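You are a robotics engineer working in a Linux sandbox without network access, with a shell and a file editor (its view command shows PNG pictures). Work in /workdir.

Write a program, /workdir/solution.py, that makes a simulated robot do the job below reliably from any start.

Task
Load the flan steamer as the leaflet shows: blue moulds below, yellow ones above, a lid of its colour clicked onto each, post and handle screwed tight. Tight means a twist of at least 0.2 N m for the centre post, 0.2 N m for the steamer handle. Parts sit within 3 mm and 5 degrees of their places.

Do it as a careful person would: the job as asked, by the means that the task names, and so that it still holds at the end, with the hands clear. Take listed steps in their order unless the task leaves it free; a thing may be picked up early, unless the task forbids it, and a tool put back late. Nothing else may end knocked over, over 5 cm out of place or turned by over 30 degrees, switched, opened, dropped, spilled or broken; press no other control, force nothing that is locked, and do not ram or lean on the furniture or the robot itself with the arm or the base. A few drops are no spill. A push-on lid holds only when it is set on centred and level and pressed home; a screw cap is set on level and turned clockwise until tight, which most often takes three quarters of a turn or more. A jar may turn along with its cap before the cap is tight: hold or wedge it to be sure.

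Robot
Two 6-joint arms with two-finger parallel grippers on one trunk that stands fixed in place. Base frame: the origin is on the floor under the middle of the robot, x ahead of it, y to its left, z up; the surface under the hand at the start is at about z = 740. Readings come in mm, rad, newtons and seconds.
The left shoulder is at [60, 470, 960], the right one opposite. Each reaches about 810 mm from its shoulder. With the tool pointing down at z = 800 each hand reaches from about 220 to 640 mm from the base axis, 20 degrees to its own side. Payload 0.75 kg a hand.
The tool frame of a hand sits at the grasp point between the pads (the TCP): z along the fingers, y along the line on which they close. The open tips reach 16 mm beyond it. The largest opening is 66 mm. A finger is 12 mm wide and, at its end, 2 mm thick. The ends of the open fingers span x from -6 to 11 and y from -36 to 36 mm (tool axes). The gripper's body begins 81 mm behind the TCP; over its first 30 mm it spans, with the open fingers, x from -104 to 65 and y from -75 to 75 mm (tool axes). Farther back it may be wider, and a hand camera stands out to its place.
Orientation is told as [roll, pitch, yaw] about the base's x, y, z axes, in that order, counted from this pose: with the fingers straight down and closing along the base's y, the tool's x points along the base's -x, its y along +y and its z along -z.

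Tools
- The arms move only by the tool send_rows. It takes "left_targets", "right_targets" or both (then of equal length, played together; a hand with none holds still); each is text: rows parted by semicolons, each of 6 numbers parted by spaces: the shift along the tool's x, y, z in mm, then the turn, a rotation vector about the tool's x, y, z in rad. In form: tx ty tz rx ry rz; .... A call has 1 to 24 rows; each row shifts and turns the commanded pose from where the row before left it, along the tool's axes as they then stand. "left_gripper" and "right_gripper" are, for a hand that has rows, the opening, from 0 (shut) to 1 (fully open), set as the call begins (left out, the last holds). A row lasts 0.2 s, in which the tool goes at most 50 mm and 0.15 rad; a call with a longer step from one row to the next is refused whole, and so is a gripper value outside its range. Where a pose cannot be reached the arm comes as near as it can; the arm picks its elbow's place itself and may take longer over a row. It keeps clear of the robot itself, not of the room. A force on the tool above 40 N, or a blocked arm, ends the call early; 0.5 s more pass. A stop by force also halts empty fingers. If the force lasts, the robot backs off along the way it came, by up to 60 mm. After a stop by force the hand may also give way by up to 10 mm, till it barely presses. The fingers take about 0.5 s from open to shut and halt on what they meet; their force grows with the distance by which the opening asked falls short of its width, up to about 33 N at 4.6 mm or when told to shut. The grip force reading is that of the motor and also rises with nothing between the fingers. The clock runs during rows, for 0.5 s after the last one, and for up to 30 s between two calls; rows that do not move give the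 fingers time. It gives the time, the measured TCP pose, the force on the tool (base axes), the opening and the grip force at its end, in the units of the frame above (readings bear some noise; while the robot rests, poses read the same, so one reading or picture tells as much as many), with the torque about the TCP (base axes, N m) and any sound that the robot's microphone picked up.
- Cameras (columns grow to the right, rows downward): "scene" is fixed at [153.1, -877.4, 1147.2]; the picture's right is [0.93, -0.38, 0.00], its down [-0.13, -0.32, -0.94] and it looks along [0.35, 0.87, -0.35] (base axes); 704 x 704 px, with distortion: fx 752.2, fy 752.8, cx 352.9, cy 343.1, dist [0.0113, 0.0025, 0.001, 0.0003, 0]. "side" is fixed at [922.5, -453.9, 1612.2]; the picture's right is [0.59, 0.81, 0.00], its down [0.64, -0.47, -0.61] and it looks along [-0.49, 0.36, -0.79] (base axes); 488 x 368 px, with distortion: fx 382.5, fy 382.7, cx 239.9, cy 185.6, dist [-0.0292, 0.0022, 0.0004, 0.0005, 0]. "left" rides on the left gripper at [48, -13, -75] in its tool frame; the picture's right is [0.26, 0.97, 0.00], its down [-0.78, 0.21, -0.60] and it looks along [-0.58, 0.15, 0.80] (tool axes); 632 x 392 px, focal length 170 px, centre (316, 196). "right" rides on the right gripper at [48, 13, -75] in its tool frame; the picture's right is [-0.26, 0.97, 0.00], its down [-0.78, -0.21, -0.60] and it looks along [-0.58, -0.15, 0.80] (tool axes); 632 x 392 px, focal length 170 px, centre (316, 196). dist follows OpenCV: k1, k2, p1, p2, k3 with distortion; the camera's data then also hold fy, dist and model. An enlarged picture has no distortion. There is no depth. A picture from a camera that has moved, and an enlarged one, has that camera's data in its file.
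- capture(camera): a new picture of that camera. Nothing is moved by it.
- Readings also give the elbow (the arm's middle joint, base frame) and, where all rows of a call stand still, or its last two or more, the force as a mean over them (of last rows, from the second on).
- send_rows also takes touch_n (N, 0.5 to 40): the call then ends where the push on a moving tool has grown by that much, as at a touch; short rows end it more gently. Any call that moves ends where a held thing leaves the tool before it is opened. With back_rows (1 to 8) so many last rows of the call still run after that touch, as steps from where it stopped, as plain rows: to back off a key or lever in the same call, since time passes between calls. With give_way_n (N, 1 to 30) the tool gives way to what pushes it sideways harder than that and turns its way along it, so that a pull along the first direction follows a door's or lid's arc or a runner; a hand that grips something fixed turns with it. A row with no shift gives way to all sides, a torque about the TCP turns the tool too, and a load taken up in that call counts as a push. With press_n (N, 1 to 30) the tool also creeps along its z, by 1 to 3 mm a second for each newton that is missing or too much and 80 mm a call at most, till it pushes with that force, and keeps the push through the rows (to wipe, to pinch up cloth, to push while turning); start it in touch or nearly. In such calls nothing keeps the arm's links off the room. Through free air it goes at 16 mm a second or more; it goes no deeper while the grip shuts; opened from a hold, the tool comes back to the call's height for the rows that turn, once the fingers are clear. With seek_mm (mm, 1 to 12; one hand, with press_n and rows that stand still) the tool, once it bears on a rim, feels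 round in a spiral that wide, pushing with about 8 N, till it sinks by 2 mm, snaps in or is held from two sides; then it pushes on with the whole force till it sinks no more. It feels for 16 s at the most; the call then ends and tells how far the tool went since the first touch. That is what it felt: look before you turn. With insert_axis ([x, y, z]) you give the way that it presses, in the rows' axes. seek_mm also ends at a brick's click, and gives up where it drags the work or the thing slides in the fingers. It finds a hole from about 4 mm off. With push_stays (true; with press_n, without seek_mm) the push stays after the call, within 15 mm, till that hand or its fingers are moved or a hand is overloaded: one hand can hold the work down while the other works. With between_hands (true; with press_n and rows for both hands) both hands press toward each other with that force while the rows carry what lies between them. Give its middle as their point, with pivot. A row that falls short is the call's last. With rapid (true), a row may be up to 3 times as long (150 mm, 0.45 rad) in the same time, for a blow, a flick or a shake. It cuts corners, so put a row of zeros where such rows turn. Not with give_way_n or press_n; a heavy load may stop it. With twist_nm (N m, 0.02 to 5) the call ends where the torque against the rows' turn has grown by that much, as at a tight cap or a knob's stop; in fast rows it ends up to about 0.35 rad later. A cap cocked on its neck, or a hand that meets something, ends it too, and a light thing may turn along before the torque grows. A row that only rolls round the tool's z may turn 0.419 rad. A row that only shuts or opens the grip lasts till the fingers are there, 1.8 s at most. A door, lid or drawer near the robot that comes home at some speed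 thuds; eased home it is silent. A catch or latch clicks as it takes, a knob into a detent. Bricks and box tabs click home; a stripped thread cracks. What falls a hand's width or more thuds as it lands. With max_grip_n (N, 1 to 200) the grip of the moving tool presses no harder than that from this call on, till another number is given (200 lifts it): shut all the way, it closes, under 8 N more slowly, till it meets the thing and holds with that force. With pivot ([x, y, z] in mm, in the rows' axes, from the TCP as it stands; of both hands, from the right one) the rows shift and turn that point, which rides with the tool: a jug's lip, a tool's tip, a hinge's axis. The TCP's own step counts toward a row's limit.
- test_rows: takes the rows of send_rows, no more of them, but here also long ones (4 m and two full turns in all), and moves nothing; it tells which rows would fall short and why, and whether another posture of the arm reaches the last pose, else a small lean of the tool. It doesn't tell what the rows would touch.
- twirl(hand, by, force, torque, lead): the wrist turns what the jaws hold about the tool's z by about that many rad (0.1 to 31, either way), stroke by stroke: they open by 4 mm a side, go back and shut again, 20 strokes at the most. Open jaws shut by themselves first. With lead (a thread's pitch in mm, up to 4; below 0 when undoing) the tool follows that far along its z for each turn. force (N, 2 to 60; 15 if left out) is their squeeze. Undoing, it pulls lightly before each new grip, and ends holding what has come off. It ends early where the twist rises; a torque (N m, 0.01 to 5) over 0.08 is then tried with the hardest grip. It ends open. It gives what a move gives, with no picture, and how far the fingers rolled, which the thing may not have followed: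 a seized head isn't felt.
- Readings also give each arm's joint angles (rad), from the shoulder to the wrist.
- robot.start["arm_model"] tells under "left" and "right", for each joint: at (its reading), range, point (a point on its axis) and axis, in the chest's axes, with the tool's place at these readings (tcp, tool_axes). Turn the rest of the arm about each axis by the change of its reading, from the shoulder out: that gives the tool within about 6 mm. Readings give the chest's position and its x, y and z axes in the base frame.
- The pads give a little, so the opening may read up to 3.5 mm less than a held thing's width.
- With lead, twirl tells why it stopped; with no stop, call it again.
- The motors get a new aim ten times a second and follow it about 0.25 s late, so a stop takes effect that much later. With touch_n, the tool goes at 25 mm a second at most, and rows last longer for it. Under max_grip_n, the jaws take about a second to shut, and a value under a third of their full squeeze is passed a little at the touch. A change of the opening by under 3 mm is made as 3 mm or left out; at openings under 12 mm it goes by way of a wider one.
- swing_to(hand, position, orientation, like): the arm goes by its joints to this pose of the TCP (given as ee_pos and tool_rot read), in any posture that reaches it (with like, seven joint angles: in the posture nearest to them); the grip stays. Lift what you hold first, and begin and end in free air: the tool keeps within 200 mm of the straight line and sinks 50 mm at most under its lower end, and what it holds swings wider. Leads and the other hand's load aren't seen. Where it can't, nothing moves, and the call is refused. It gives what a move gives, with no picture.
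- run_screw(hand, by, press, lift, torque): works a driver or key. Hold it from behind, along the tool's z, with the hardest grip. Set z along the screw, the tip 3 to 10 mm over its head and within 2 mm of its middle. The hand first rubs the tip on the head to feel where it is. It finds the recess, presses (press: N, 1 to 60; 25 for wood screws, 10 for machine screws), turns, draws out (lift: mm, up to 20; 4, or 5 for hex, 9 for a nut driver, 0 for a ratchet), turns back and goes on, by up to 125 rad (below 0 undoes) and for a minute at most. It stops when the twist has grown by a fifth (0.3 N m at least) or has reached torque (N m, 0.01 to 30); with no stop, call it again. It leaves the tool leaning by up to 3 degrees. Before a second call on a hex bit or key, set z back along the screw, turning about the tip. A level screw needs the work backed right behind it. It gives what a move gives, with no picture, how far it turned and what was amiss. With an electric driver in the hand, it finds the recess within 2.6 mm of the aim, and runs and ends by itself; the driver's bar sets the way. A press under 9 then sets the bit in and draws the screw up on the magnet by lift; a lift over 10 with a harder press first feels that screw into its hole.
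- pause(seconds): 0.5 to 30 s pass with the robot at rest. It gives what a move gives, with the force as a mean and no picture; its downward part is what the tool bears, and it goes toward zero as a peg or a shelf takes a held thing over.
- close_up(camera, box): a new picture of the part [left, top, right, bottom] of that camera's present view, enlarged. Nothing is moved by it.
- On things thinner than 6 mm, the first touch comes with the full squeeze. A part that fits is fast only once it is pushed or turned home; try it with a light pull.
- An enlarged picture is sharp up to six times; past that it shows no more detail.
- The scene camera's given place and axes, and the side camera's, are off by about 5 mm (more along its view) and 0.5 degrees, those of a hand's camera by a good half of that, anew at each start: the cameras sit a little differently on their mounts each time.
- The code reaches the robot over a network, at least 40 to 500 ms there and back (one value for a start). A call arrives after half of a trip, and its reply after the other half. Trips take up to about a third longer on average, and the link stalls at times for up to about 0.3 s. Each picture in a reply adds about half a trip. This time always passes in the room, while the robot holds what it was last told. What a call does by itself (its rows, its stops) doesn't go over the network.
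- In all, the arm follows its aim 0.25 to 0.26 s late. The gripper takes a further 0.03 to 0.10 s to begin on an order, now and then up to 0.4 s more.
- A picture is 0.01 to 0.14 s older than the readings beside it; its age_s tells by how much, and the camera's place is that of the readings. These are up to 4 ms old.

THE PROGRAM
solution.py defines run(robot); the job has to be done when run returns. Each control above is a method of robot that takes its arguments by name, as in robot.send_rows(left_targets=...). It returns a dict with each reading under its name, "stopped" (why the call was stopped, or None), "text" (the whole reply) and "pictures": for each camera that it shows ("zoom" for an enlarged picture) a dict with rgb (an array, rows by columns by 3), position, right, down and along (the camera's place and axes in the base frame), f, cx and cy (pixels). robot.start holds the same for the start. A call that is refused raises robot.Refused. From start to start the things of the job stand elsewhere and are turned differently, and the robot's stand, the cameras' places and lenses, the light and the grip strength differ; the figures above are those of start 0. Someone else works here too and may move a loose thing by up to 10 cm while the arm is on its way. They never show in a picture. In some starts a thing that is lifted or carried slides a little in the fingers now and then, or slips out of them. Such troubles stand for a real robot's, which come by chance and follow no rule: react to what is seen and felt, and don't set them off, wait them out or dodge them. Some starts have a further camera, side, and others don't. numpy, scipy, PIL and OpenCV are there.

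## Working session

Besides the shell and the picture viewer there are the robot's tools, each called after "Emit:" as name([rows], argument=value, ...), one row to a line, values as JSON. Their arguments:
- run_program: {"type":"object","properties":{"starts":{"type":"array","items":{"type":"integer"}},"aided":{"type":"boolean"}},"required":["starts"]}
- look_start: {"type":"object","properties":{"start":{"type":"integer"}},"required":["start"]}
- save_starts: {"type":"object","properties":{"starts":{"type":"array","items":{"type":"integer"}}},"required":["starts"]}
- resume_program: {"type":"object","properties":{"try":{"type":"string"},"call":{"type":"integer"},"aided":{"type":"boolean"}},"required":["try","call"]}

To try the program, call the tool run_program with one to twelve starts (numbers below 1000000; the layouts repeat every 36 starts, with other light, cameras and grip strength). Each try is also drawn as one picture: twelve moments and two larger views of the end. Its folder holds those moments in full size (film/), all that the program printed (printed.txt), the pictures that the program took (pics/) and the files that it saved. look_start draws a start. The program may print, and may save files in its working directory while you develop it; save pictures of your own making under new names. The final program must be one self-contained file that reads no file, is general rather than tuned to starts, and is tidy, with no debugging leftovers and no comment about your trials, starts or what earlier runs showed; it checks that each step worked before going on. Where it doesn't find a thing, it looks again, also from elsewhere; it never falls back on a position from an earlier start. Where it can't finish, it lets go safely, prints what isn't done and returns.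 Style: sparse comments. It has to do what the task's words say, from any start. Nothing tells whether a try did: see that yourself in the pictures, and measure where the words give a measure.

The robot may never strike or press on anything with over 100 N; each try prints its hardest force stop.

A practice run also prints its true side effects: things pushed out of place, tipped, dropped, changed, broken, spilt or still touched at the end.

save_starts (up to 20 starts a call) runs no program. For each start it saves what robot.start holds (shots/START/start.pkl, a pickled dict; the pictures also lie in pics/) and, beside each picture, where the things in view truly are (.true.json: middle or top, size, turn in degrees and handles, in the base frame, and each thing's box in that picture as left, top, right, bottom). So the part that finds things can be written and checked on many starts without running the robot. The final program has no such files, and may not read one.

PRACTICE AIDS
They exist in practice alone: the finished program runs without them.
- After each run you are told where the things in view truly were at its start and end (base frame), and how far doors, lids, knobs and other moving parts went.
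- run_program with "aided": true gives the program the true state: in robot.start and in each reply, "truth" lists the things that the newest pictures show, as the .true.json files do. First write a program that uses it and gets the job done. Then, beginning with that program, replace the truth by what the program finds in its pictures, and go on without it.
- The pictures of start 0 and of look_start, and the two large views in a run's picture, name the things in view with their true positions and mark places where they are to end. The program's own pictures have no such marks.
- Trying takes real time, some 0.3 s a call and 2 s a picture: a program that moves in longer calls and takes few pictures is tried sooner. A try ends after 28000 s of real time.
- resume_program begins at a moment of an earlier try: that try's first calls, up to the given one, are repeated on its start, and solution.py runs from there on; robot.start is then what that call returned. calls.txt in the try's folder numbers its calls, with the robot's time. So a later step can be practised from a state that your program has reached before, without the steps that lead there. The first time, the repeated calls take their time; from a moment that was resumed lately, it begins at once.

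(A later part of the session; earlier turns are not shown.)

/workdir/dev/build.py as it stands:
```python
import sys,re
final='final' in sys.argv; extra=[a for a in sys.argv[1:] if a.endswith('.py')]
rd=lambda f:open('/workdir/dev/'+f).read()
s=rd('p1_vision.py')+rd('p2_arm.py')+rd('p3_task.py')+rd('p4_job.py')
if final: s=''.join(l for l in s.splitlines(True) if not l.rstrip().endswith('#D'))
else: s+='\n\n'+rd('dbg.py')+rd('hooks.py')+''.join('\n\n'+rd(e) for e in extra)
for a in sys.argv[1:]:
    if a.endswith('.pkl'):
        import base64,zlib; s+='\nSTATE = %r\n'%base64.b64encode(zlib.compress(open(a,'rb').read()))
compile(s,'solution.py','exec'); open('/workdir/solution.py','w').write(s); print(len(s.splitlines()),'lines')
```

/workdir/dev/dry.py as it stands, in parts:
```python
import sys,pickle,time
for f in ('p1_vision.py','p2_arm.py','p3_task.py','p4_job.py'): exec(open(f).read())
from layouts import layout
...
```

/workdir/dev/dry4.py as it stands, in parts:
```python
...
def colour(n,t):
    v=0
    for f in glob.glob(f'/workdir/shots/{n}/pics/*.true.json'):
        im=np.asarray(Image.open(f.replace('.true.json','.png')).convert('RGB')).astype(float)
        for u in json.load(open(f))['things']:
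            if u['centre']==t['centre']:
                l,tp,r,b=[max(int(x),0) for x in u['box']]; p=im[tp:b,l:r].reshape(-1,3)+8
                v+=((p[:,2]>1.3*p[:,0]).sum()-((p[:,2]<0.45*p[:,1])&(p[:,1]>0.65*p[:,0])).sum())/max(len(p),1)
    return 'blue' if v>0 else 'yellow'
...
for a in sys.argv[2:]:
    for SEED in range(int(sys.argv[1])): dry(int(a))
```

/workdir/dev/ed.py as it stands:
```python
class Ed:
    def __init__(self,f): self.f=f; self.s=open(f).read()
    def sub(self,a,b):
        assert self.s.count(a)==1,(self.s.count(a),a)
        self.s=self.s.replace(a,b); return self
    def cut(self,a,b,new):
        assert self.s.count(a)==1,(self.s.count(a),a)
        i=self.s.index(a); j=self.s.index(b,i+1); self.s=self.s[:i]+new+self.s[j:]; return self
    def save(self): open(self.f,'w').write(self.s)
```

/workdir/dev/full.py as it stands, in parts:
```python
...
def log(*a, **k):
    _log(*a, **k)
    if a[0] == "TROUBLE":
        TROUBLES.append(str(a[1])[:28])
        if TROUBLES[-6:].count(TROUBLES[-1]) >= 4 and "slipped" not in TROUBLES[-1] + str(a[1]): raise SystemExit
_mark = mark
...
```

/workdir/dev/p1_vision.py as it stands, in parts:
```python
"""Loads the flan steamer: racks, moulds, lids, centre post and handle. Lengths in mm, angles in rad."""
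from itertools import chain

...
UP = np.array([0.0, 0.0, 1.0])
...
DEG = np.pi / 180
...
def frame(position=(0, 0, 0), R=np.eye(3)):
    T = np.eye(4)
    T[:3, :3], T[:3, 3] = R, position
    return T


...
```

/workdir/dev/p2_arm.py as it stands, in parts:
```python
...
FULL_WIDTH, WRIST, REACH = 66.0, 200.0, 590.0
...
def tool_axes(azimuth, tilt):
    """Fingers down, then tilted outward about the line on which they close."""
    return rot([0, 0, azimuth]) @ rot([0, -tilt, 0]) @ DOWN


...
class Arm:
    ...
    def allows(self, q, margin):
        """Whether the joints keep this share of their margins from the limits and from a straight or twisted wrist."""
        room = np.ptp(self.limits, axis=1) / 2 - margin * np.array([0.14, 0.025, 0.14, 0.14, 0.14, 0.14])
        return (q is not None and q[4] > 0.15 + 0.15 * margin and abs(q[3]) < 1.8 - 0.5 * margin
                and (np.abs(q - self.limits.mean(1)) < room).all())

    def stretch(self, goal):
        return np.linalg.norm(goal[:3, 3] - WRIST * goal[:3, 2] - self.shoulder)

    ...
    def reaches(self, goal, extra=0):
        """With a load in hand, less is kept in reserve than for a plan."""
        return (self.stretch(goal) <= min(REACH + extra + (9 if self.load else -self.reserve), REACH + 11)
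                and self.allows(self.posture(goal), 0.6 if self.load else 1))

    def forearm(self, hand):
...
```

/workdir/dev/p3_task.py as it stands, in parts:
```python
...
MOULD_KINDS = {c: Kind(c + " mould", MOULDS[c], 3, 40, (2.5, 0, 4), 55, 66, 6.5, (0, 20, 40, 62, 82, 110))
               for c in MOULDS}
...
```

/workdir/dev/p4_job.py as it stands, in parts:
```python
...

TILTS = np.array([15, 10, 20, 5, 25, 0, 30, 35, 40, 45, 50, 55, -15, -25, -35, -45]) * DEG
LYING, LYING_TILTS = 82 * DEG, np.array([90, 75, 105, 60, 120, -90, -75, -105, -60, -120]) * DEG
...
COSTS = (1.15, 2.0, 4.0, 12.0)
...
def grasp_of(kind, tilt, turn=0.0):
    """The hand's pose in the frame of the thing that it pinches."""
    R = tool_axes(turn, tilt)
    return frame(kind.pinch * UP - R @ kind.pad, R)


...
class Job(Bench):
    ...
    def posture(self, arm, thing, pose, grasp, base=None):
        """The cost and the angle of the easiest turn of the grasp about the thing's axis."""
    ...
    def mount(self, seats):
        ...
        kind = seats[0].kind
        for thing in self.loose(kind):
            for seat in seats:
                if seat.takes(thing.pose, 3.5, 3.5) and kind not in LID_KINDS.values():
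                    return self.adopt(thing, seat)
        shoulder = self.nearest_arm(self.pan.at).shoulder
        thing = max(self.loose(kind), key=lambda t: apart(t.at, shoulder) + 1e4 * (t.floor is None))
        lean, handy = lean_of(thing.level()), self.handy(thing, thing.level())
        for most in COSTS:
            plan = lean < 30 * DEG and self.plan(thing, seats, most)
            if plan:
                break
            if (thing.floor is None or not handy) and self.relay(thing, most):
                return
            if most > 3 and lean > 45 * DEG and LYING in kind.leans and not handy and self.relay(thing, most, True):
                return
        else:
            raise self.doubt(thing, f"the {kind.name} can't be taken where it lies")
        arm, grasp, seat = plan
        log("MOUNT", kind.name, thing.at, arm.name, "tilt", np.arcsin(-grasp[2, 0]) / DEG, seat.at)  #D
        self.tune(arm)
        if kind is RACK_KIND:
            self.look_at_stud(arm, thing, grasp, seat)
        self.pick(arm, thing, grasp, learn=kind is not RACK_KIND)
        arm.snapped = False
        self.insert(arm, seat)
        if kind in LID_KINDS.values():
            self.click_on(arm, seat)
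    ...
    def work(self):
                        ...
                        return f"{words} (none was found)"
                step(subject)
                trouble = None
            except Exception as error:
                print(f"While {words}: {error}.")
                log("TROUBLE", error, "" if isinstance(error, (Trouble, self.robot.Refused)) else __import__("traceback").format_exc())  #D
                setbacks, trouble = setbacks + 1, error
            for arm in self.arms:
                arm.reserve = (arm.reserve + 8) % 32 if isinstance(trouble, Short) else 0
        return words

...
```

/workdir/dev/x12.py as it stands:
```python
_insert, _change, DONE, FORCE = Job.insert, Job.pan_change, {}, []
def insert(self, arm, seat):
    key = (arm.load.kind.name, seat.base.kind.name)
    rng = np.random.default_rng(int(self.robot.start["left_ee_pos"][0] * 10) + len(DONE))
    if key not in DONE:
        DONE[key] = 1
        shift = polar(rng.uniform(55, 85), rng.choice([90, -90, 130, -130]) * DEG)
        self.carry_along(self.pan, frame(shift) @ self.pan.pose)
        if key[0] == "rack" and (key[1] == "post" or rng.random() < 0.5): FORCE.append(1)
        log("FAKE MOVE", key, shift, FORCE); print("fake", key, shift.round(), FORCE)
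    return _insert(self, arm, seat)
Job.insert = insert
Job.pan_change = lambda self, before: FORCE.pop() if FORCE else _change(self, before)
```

```bash
cd /workdir/dev; sed -i "s/if u\['centre'\]==t\['centre'\]:/if u['centre']==t['centre'] and 'box' in u:/" dry4.py; (timeout 570 python dry4.py 8 34 22 > /tmp/a.txt 2>&1 & timeout 570 python dry4.py 8 28 29 > /tmp/b.txt 2>&1; wait); cat /tmp/a.txt /tmp/b.txt
```

```text
34 22s 0
34 11s 1 FAIL the yellow mould can't be taken where it lies
34 28s 2
34 18s 3
34 10s 4 FAIL the yellow mould can't be taken where it lies
34 23s 5
34 27s 6
34 21s 7
22 12s 0
22 16s 1
22 19s 2
22 13s 3
22 11s 4
22 16s 5
22 15s 6
22 13s 7
28 16s 0
28 25s 1
28 28s 2
28 16s 3
28 19s 4
28 24s 5
28 24s 6
28 21s 7
29 11s 0
29 14s 1
29 18s 2
29 13s 3
29 10s 4
29 14s 5
29 13s 6
29 13s 7
```

```bash
cd /workdir/dev; python - <<'EOF'
from ed import Ed
Ed('p1_vision.py').sub("from itertools import chain","from itertools import chain, product").save()
e=Ed('p2_arm.py')
e.sub('''        """With a load in hand, less is kept in reserve than for a plan."""
        return (self.stretch(goal) <= min(REACH + extra + (9 if self.load else -self.reserve), REACH + 11)
                and self.allows(self.posture(goal), 0.6 if self.load else 1))
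''','''        """A reserve below 0 lets the arm go nearer to its limits; a load in hand leaves less than a plan does."""
        reserve = min(self.reserve, 0) - 9 if self.load else self.reserve
        return (self.stretch(goal) <= min(REACH + extra - reserve, REACH + 11)
                and self.allows(self.posture(goal), np.clip(1 + reserve / 22, 0.15, 1)))
''').save()
e=Ed('p4_job.py')
e.sub("35, 40, 45, 50, 55, -15,","35, 40, 45, 47.5, 50, 52.5, 55, -15,")
e.sub('''        for most in COSTS:
            plan = lean < 30''','''        for reserve, most in product(sorted({self.left.reserve, 0, -8, -16}, reverse=True), COSTS):
            self.left.reserve = self.right.reserve = reserve
            plan = lean < 30''')
e.sub("arm.reserve = (arm.reserve + 8) % 32 if","arm.reserve = (max(arm.reserve, 0) + 8) % 32 if")
e.sub('''np.arcsin(-grasp[2, 0]) / DEG, seat.at)  #D''','''np.arcsin(-grasp[2, 0]) / DEG, seat.at, "reserve", reserve)  #D''')
e.save()
EOF
sed -i 's/for SEED in range(int(sys.argv\[1\]))/for SEED in range(*map(int,sys.argv[1].split(":")))/' dry4.py
(timeout 575 python dry4.py 0:14 34 > /tmp/a.txt 2>&1 & timeout 575 python dry4.py 14:28 34 > /tmp/b.txt 2>&1; wait); cat /tmp/a.txt /tmp/b.txt
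```

```text
34 25s 0
34 22s 1
34 25s 2
34 19s 3
34 25s 4 M:r50/0>0!-8
34 24s 5
34 26s 6
34 26s 7
34 21s 8
34 25s 9
34 26s 10
34 27s 11 M:r50/0>1!-16
34 27s 12 M:r50/0>0!-8
34 27s 13 M:r52/0>1!-8
34 16s 14 FAIL the yellow mould can't be taken where it lies
34 23s 15
34 26s 16 M:r52/0>0!-8
34 20s 17
34 28s 18
34 23s 19
34 22s 20
34 20s 21
34 35s 22 M:r52/0>1!-16
34 28s 23
34 26s 24 M:r55/0>1!-16
34 24s 25 M:r52/0>1!-8
34 24s 26 M:r55/0>-3!-16
34 29s 27
```

```bash
cd /workdir/dev; python - <<'EOF'
from ed import Ed
e=Ed('p4_job.py')
e.sub('''    """The hand's pose in the frame of the thing that it pinches."""
    R = tool_axes(turn, tilt)
    return frame(kind.pinch * UP - R @ kind.pad, R)
''','''    """The hand's pose in the frame of the thing that it pinches; a far mould is taken nearer to the fingertips."""
    R, far = tool_axes(turn, tilt), kind in MOULD_KINDS.values() and 49 * DEG < tilt < 56 * DEG
    return frame(kind.pinch * UP - R @ (kind.pad + [0, 0, 4.5 * far]), R)
''')
e.save()
EOF
(timeout 575 python dry4.py 0:14 34 > /tmp/a.txt 2>&1 & timeout 575 python dry4.py 14:28 34 > /tmp/b.txt 2>&1; wait); cat /tmp/a.txt /tmp/b.txt | grep '!\|FAIL\|Error'; wc -l /tmp/a.txt /tmp/b.txt
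```

```text
34 29s 11 M:r50/0>1!-8
34 26s 14 M:r50/4>0!-8
34 36s 22 M:r50/0>1!-8
 14 /tmp/a.txt
 14 /tmp/b.txt
 28 total
```

```bash
cd /workdir/dev; sed -i 's/ and "slipped" not in TROUBLES\[-1\] + str(a\[1\])/ and "slipped" not in str(a[1]) and "steamer" not in str(a[1])/' full.py; sed -i 's/(key\[1\] == "post" or rng.random() < 0.5)/key[1] == "post"/' x12.py; grep -n "SystemExit" full.py | head -2; python build.py full.py x12.py
```

```text
11:        if TROUBLES[-6:].count(TROUBLES[-1]) >= 4 and "slipped" not in str(a[1]) and "steamer" not in str(a[1]): raise SystemExit
17:    if "STOP" in globals() and STOP(job): raise SystemExit
2017 lines
```

Emit:
run_program(starts=[26,70,64])

```text
start 26: the program ran to its end; ended at 1346 s after 924 calls; force stops 0; side effects: none; picture: runs/042_start26/film.png
truly, at the start (base frame, mm): steamer pan middle [440.0, 80.0, 764.0], turned -90.0 degrees; flan rack middle [528.0, 333.0, 750.0], turned -68.0 degrees; flan mould middle [337.0, 242.0, 762.0], turned -101.0 degrees; flan mould middle [302.0, -144.0, 762.0], turned -87.0 degrees; flan mould middle [317.0, 400.0, 762.0], turned -112.0 degrees; flan rack middle [479.0, -184.0, 750.0], turned -9.0 degrees; flan mould middle [298.0, 4.0, 762.0], turned -75.0 degrees; flan mould middle [338.0, 320.0, 762.0], turned -90.0 degrees; flan mould middle [338.0, -229.0, 762.0], turned -178.0 degrees; flan lid middle [448.0, -354.0, 752.0], turned -23.0 degrees; flan lid middle [487.0, 548.0, 752.0], turned -160.0 degrees; flan lid middle [647.0, -250.0, 752.0], turned -126.0 degrees; centre post middle [607.0, 103.0, 803.0], turned -66.0 degrees; flan lid middle [371.0, 497.0, 752.0], turned 177.0 degrees; flan lid middle [539.0, -329.0, 752.0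], turned -3.0 degrees; flan lid middle [677.0, 515.0, 752.0], turned 38.0 degrees
truly, at the end (base frame, mm): steamer pan middle [392.0, -18.0, 764.0], turned -90.0 degrees; flan rack middle [391.0, -19.0, 856.0], turned -95.0 degrees; flan mould middle [366.0, 27.0, 783.0], turned -109.0 degrees; flan mould middle [363.0, -61.0, 783.0], turned -88.0 degrees; flan mould middle [442.0, -20.0, 783.0], turned -137.0 degrees; flan rack middle [393.0, -18.0, 768.0], turned 28.0 degrees; flan mould middle [363.0, -60.0, 871.0], turned -114.0 degrees; flan mould middle [370.0, 30.0, 871.0], turned -134.0 degrees; flan mould middle [442.0, -21.0, 871.0], turned -172.0 degrees; flan lid middle [366.0, 27.0, 813.0], turned 93.0 degrees; flan lid middle [442.0, -20.0, 813.0], turned 144.0 degrees; flan lid middle [363.0, -61.0, 813.0], turned -90.0 degrees; centre post middle [392.0, -18.0, 827.0], turned -102.0 degrees; flan lid middle [370.0, 30.0, 900.0], turned 101.0 degrees; flan lid middle [442.0, -21.0, 901.0], turned 28.0 degrees; flan lid middle [363.0, -60.0, 901.0], turned 4.0 degrees
fake ('rack', 'pan') [  0. -61.   0.] []
While setting a rack in its place: the rack doesn't go into its place.
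fake ('blue mould', 'rack') [-39.  46.   0.] []
While setting a blue mould in its place: the steamer is not where it was.
fake ('blue lid', 'blue mould') [ 0. 59.  0.] []
While setting a blue lid in its place: the blue lid can't be set down with this grasp.
While setting a blue lid in its place: the steamer is not where it was.
fake ('post', 'rack') [  0. -71.   0.] []
While setting a post in its place: the steamer is not where it was.
fake ('rack', 'post') [-41. -48.   0.] [1]
While setting a rack in its place: the steamer has been moved.
fake ('yellow mould', 'rack') [-39.  46.   0.] []
While setting a yellow mould in its place: the steamer is not where it was.
While setting a yellow mould in its place: the left hand fell short.
fake ('yellow lid', 'yellow mould') [-46.  55.   0.] []
While setting a yellow lid in its place: the steamer is not where it was.
fake ('handle', 'rack') [  0. -63.   0.] []
While setting a handle in its place: the handle can't be set down with this grasp.
While setting a handle in its place: the steamer is not where it was.
The steamer is loaded. t 1199.1 calls 924

start 70: the program ran to its end; ended at 1365 s after 992 calls; force stops 0; side effects: none; picture: runs/042_start70/film.png
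truly, at the start (base frame, mm): steamer pan middle [490.0, 130.0, 764.0], turned -90.0 degrees; flan rack middle [560.0, 410.0, 750.0], turned 0.0 degrees; flan mould middle [386.0, 286.0, 762.0], turned -82.0 degrees; flan mould middle [363.0, -162.0, 762.0], turned 92.0 degrees; flan mould middle [413.0, 495.0, 762.0], turned -108.0 degrees; flan rack middle [546.0, -110.0, 750.0], turned -15.0 degrees; flan mould middle [354.0, -54.0, 762.0], turned -12.0 degrees; flan mould middle [375.0, 388.0, 762.0], turned -99.0 degrees; flan mould middle [729.0, -158.0, 762.0], turned 140.0 degrees; flan lid middle [395.0, -302.0, 752.0], turned -33.0 degrees; flan lid middle [504.0, 607.0, 752.0], turned -121.0 degrees; flan lid middle [637.0, -371.0, 752.0], turned -177.0 degrees; centre post middle [648.0, 168.0, 803.0], turned -76.0 degrees; flan lid middle [400.0, 622.0, 752.0], turned -71.0 degrees; flan lid middle [502.0, -305.0, 752.0], turned -152.0 degrees; flan lid middle [628.0, 557.0, 752.0], turned -168.0 degrees
truly, at the end (base frame, mm): steamer pan middle [487.0, 132.0, 764.0], turned -91.0 degrees; flan rack middle [487.0, 131.0, 768.0], turned -91.0 degrees; flan mould middle [461.0, 89.0, 783.0], turned -99.0 degrees; flan mould middle [538.0, 132.0, 783.0], turned 120.0 degrees; flan mould middle [461.0, 177.0, 783.0], turned -161.0 degrees; flan rack middle [488.0, 133.0, 856.0], turned 27.0 degrees; flan mould middle [463.0, 180.0, 871.0], turned 16.0 degrees; flan mould middle [537.0, 130.0, 871.0], turned -123.0 degrees; flan mould middle [460.0, 90.0, 871.0], turned -151.0 degrees; flan lid middle [538.0, 132.0, 813.0], turned 34.0 degrees; flan lid middle [461.0, 177.0, 813.0], turned 174.0 degrees; flan lid middle [461.0, 89.0, 813.0],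 turned -120.0 degrees; centre post middle [487.0, 132.0, 827.0], turned -146.0 degrees; flan lid middle [460.0, 90.0, 900.0], turned -151.0 degrees; flan lid middle [463.0, 180.0, 900.0], turned -70.0 degrees; flan lid middle [537.0, 130.0, 901.0], turned 140.0 degrees
fake ('rack', 'pan') [-43.  51.   0.] []
While setting a rack in its place: the rack doesn't go into its place.
fake ('blue mould', 'rack') [-43. -51.   0.] []
While setting a blue mould in its place: the steamer is not where it was.
fake ('blue lid', 'blue mould') [-50. -60.   0.] []
While setting a blue lid in its place: the steamer is not where it was.
fake ('post', 'rack') [-35.  42.   0.] []
While setting a post in its place: the steamer is not where it was.
While setting a post in its place: the post doesn't go into its place.
fake ('rack', 'post') [ 0. 73.  0.] [1]
While setting a rack in its place: the steamer has been moved.
fake ('yellow mould', 'rack') [-44.  52.   0.] []
While setting a yellow mould in its place: the steamer is not where it was.
fake ('yellow lid', 'yellow mould') [-51.  61.   0.] []
While setting a yellow lid in its place: the steamer is not where it was.
While setting a handle in its place: the handle slipped out of the fingers.
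fake ('handle', 'rack') [  0. -59.   0.] []
While setting a handle in its place: the steamer is not where it was.
The steamer is loaded. t 1364.2 calls 992

start 64: the program ran to its end; ended at 505 s after 342 calls; force stops 0; side effects: flan coffee lid2 is still touched; picture: runs/042_start64/film.png
truly, at the start (base frame, mm): steamer pan middle [440.0, 130.0, 764.0], turned -90.0 degrees; flan rack middle [594.0, 365.0, 750.0], turned 1.0 degrees; flan mould middle [350.0, 291.0, 762.0], turned -112.0 degrees; flan mould middle [349.0, -105.0, 762.0], turned -78.0 degrees; flan mould middle [497.0, 533.0, 762.0], turned -68.0 degrees; flan rack middle [569.0, -89.0, 750.0], turned 0.0 degrees; flan mould middle [307.0, -15.0, 762.0], turned -95.0 degrees; flan mould middle [461.0, 297.0, 762.0], turned 83.0 degrees; flan mould middle [305.0, -271.0, 762.0], turned 108.0 degrees; flan lid middle [603.0, -365.0, 752.0], turned -124.0 degrees; flan lid middle [498.0, 658.0, 752.0], turned 13.0 degrees; flan lid middle [716.0, -153.0, 752.0], turned -9.0 degrees; centre post middle [616.0, 127.0, 803.0], turned -106.0 degrees; flan lid middle [409.0, 431.0, 752.0], turned 89.0 degrees; flan lid middle [454.0, -236.0, 752.0], turned -114.0 degrees; flan lid middle [657.0, 575.0, 752.0], turned -13.0 degrees
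truly, at the end (base frame, mm): steamer pan middle [440.0, 130.0, 764.0], turned -90.0 degrees; flan rack middle [594.0, 365.0, 750.0], turned 1.0 degrees; flan mould middle [492.0, 130.0, 783.0], turned -123.0 degrees; flan mould middle [415.0, 175.0, 783.0], turned -54.0 degrees; flan mould middle [414.0, 86.0, 783.0], turned -121.0 degrees; flan rack middle [441.0, 131.0, 768.0], turned 29.0 degrees; flan mould middle [307.0, -15.0, 762.0], turned -95.0 degrees; flan mould middle [461.0, 297.0, 762.0], turned 83.0 degrees; flan mould middle [305.0, -271.0, 762.0], turned 108.0 degrees; flan lid middle [388.0, -120.0, 752.0], turned -84.0 degrees; flan lid middle [498.0, 658.0, 752.0], turned 13.0 degrees; flan lid middle [299.0, -168.0, 759.0], turned -36.0 degrees; centre post middle [616.0, 127.0, 803.0], turned -106.0 degrees; flan lid middle [409.0, 431.0, 752.0], turned 89.0 degrees; flan lid middle [454.0, -236.0, 752.0], turned -114.0 degrees; flan lid middle [657.0, 575.0, 752.0], turned -13.0 degrees
fake ('rack', 'pan') [-43. -52.   0.] []
While setting a rack in its place: the rack doesn't go into its place.
fake ('blue mould', 'rack') [-35.  42.   0.] []
While setting a blue mould in its place: the steamer is not where it was.
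While setting a blue lid in its place: the blue lid is not where it was.
fake ('blue lid', 'blue mould') [-38.  45.   0.] []
While setting a blue lid in its place: the blue lid can't be set down with this grasp.
While setting a blue lid in its place: the steamer is not where it was.
While setting a blue lid in its place: the right hand fell short.
While setting a blue lid in its place: the right hand fell short.
While setting a blue lid in its place: the right hand fell short.
While setting a blue lid in its place: the right hand fell short.
stopped
```

```bash
cd /workdir/dev; tail -60 ../runs/042_start64/log.txt | cut -c1-330; echo ======; grep -n "TRUTH\|TROUBLE\|FAKE\|ALIGN\|TIGHTEN\|twist" ../runs/042_start26/log.txt | sed 's/mould([^)]*)//g; s/lid([^)]*)//g' | tr -s ' ' | cut -c1-200 | uniq -f1 | head -90
```

```text
MOUNT blue lid [ 717.5 -150.8  740.1] right tilt 50.0 [ 0.   0.  40.3] reserve 0
  move r 11 [-1.2  1.  -0.8] dq [ 2.  0. -1. -0.  6.  0.] by [ -350.   622. -1001.  -229.  -131.   260.] F [-9.9, -6.0, 2.8]
  v131 sight blue lid | [ 715.5 -150.5  740.9] lean 0.3 yaw -0.1 sh 0.98 n 155
  move r 2 [ 1.1 -0.9  1.1] dq [-3. -2.  3.  1. -8. -4.] by [  0.  52.  -5. -34. -45.  39.] F [-7.6, -4.5, 1.9]
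  v132 sight blue lid | [ 716.  -149.9  741.9] lean 0.2 yaw -1.5 sh 0.97 n 198
  move r 1 [-0.3 -3.7 -0.9] dq [-4. -7. 15. -4. -5.  2.] by [  9.  42. -27. -89.   0. 109.] F [-8.7, -5.0, 4.5]
gripped blue lid 14.9 32.9
  move r 2 [-1.8  0.2 -3.3] dq [  0.   0.   9.   9.  -6. -10.] by [  0. -54.  22.  33.  30. -35.] F [10.7, 5.8, -4.6]
  v133 held blue lid | [ 715.4 -152.2  763. ] lean 0.2 yaw -0.7 sh 1.00 n 148
   slid [-0.   0.1  0.5 -0.3 -0.2 -0.4] w 14.9
  move r 24 [-1.4 -0.9 -1. ] dq [  3.  -4.  12.   7. -11.  -7.] by [  533.  -321.   428.  1136.   -18. -1373.] F [-0.1, 0.3, 2.0]
  v134 held blue lid | [373.9 126.8 823.3] lean 0.3 yaw 54.7 sh 0.94 n 125
   slid [ 0.1 -0.1 -0.  -0.   0.1  0. ] w 14.9
  v135 family rack | [412.8 210.  757.3] lean 3.9 yaw 0.4 sh 0.15 n 320
TROUBLE the steamer is not where it was 
  move r 3 [0.1 1.4 0.1] dq [ 0.  5. -8.  2.  4. -8.] by [   0.  -75.  -24. -176.   75.  188.] F [-0.8, 2.2, -3.3]
  v136 held blue lid | [373.5 127.4 866.5] lean 0.5 yaw 55.1 sh 0.94 n 141
   slid [ 0.  -0.  -0.1 -0.1 -0.   0.1] w 14.9
  move r 26 [2.9 1.3 0.8] dq [ -1.   6. -13.   9.  -0.  -4.] by [ -689.  -751.  1066. -1866.   370.  2725.] F [0.7, 0.8, 2.7]
  move l 8 [-0.1 -0.4 -0.3] dq [ 1. -1.  3. -1. -4.  7.] by [ 966.  329. -284.    8. -246.  -49.] F [-3.3, 3.7, -1.9]
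  v137 pan | [439.5 129.  737. ] lean 2.1 yaw -0.0 sh 0.78 n 208
  v138 pan | [439.7 126.5 737.8] lean 1.9 yaw 0.0 sh 0.78 n 208
  move l 9 [-2.4 -2.5  1.3] dq [  5. -13.   6.   3.   4.   4.] by [-965. -315.  275.  -15.  258.   65.] F [-3.1, -2.2, -2.3]
  move r 11 [2.4 6.4 0.4] dq [ -3.   8. -21.   4.  -3.   2.] by [ 984.  428. -107.  -59.  137.  504.] F [0.0, -4.9, 1.9]
  v139 held blue lid | [ 302.2 -157.7  795.3] lean 0.8 yaw -25.3 sh 0.82 n 135
   slid [ 0.2  0.1 -0.1  0.1  0.3 -0.2] w 14.9
  move r 5 [1.7 3.3 0.9] dq [-3.  1. -9. -1. -2.  5.] by [   5.  147.    6. -121.  -24.  182.] F [-1.0, -4.4, 2.4]
   touch 7 7.86 [-1.0, -4.4, 2.4]
  TEXT 477.8 ["right hand out of reach, approached as far as the arm can: row 1 (row 1: the arm would meet the robot's body; short by 11.0 mm and 0.017 rad)"] []
TROUBLE the right hand fell short 
  move r 3 [0.5 1.9 0.1] dq [  0.   1.  -1. -10.  -4.  15.] by [   0. -144.   18.  102.   27. -160.] F [1.6, 3.9, -3.3]
  v140 held blue lid | [ 302.1 -158.6  792.8] lean 1.4 yaw -25.1 sh 0.83 n 133
   slid [-0.1 -0.   0.1  0.  -0.  -0. ] w 14.9
  move r 2 [0.6 1.7 1. ] dq [ 1.  1. -3. -5.  2.  8.] by [ -1. -18.  14.  19.   0. -31.] F [1.0, 3.4, -3.4]
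  v141 held blue lid | [ 300.6 -162.6  796. ] lean 0.8 yaw -25.0 sh 0.83 n 135
   slid [ 0.  -0.  -0.1 -0.   0.1  0. ] w 14.9
  move r 5 [1.3 0.9 1.2] dq [-3. -3. -4.  3. -1. -2.] by [   3.  160.  -19. -104.  -20.  164.] F [-1.5, -3.5, 2.7]
   touch 7 8.24 [-1.5, -3.5, 2.7]
  TEXT 487.1 ["right hand out of reach, approached as far as the arm can: row 1 (row 1: the arm would meet the robot's body; short by 7.0 mm and 0.0 rad)"] []
TROUBLE the right hand fell short 
  move r 3 [0.3 2.3 0.7] dq [ 0. -1. -3. -3. -3.  1.] by [   0. -144.   17.  102.   27. -161.] F [1.3, 4.6, -4.0]
  v142 held blue lid | [ 301.6 -160.6  793.8] lean 0.6 yaw -24.9 sh 0.84 n 135
   slid [-0.  -0.   0.1  0.  -0.  -0. ] w 14.9
  move r 1 [ 0.4 -0.5 -0.1] dq [-1.  1. -3.  6.  2. -2.] by [  1. -11.  15.   0.   0.   0.] F [2.1, 4.4, -4.4]
  v143 held blue lid | [ 300.4 -164.9  794.9] lean 0.4 yaw -25.2 sh 0.81 n 133
   slid [-0.  -0.1  0.  -0.  -0.1  0. ] w 14.9
  move r 4 [ 0.9 -0.7  1.8] dq [-3. -7.  5. -6. -1.  5.] by [   3.  157.  -22. -104.  -25.  161.] F [-1.7, -3.9, 2.5]
   touch 7 8.83 [-1.7, -3.9, 2.5]
  TEXT 496.0 ["right hand out of reach, approached as far as the arm can: row 1 (row 1: the arm would meet the robot's body; short by 6.0 mm and 0.017 rad)"] []
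TROUBLE the right hand fell short 
  move r 3 [0.1 1.7 0.7] dq [ 0. -2. -2. -2. -3.  2.] by [   0. -145.   18.  103.   26. -162.] F [1.5, 4.5, -4.0]
  v144 held blue lid | [ 301.1 -162.4  793.1] lean 0.6 yaw -24.7 sh 0.83 n 134
   slid [-0.   0.  -0.  -0.   0.1 -0. ] w 14.9
  move r 2 [ 0.  -0.5 -0.2] dq [ 1.  2. -1.  1.  4. -1.] by [  3.  -5.  -1.  18.  10. -18.] F [-1.1, -4.6, 1.0]
  v145 held blue lid | [ 300.1 -164.9  794.8] lean 0.3 yaw -25.1 sh 0.82 n 132
   slid [-0. -0.  0.  0. -0. -0.] w 14.9
  move r 4 [-0.6 -0.2  0.8] dq [ 1. -4.  3. -0. -1. -0.] by [  -1.  152.  -17. -110.  -34.  172.] F [-0.9, -3.1, 2.7]
   touch 7 7.78 [-0.9, -3.1, 2.7]
  TEXT 505.1 ["right hand out of reach, approached as far as the arm can: row 1 (row 1: the arm would meet the robot's body; short by 6.0 mm and 0.0 rad)"] []
TROUBLE the right hand fell short 
======
55:TRUTH
71:FAKE MOVE ('rack', 'pan') [ 0. -61.1 0. ] []
114:TROUBLE the rack doesn't go into its place 
133:TRUTH
198:ALIGN 4.99 0
212:TRUTH
216:ALIGN 0.53 1
217:TRUTH
230:FAKE MOVE ('blue mould', 'rack') [-39. 46.4 0. ] []
235:TROUBLE the steamer is not where it was 
254:TRUTH
403:FAKE MOVE ('blue lid', 'blue mould') [ 0. 59.1 0. ] []
404:TROUBLE the blue lid can't be set down with this grasp 
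418:TRUTH
434:TROUBLE the steamer is not where it was 
453:TRUTH
613:ALIGN 1.58 0
614:TRUTH
626:FAKE MOVE ('post', 'rack') [ 0. -71.3 0. ] []
631:TROUBLE the steamer is not where it was 
650:TRUTH
730:TIGHTEN left 0.0 2.75
756: twist 0.21 [2.1, -2.8, -0.5]
757: twist 0.29 [-1.3, 2.1, 0.0]
758: twist 0.33 [-1.1, -1.0, -0.6]
759: twist 0.34 [-0.2, -0.5, 0.3]
760: twist 0.4 [-0.8, -1.3, 0.4]
761: twist 0.47 [3.3, -4.3, 0.2]
762: twists [0.21, 0.29, 0.33, 0.34, 0.4, 0.47]
764:TRUTH
815:FAKE MOVE ('rack', 'post') [-40.7 -48.5 0. ] [1]
819:TROUBLE the steamer has been moved 
838:TRUTH
902:ALIGN 16.99 0
913:TRUTH
917:ALIGN -0.08 1
918:TRUTH
931:FAKE MOVE ('yellow mould', 'rack') [-38.9 46.4 0. ] []
936:TROUBLE the steamer is not where it was 
955:TRUTH
1008:TROUBLE the left hand fell short 
1010:TRUTH
1113:FAKE MOVE ('yellow lid', 'yellow mould') [-45.9 54.7 0. ] []
1118:TROUBLE the steamer is not where it was 
1136:TRUTH
1271:ALIGN 3.39 0
1300:TRUTH
1308:ALIGN 3.65 1
1337:TRUTH
1345:ALIGN 3.04 2
1346:TRUTH
1359:FAKE MOVE ('handle', 'rack') [ 0. -63.5 0. ] []
1360:TROUBLE the handle can't be set down with this grasp 
1374:TRUTH
1390:TROUBLE the steamer is not where it was 
1408:TRUTH
1458:TIGHTEN right 15.0 1.4
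1507: twist 0.16 [6.5, 6.9, 1.1]
1509: twist 0.3 [6.8, 8.7, 1.1]
1511: twist 0.27 [6.5, 6.8, 0.8]
1513: twist 0.43 [5.5, 5.8, 1.7]
1514: twists [0.16, 0.3, 0.27, 0.43]
1516:TRUTH
```

```bash
cd /workdir/dev; ls; wc -l p*.py; ls ../runs | tail -20
```

```text
an3.py
an3b.pkl
an3b.py
an4.py
b1.py
b2.py
bak038
base0.py
build.py
bundle.py
d_.py
dbg.py
dropper.py
dry.py
dry2.py
dry3.py
dry4.py
e.py
e1.py
e2.py
e3.py
e4.py
e5.py
ed.py
f1.py
f2.py
full.py
g1.py
g2.py
g3.py
g4.py
g5.py
g6.py
geo1.py
geo2.py
geo3.py
geo4.py
geo5.py
geo5b.py
h1.py
h2.py
h3.py
hb.py
hd.py
hooks.py
k1.py
kin.py
layouts.py
lg.sh
lying.pkl
m.png
m1.png
m2.png
m_end038.png
mont.py
ms.py
mt.py
o1.txt
o2.txt
o3.txt
old_p3.py
p1_v2.py
p1_vision.py
p2_arm.py
p3_task.py
p3_v1.py
p3_v2.py
p4_job.py
p4_v2.py
play.py
plot.py
rackposes.pkl
rc.py
rf.py
rim.py
rr.py
s1.py
t1.py
t2.py
t3.py
t4.py
t5.py
t6.py
t7.py
why.py
x1.py
x10.py
x11.py
x12.py
x2.py
x3.py
x4.py
x5.py
x6.py
x7.py
x8.py
x9.py
xlib.py
z1.py
   411 p1_v2.py
   411 p1_vision.py
   334 p2_arm.py
   494 p3_task.py
   354 p3_v1.py
   447 p3_v2.py
   582 p4_job.py
   551 p4_v2.py
    17 play.py
    17 plot.py
  3618 total
038_start29
038_start30
038_start31
038_start32
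038_start33
038_start34
038_start35
039_start25
039_start27
039_start28
039_start29
039_start30
039_start33
039_start34
040_start25
040_start26
040_start31
042_start26
042_start64
042_start70
```

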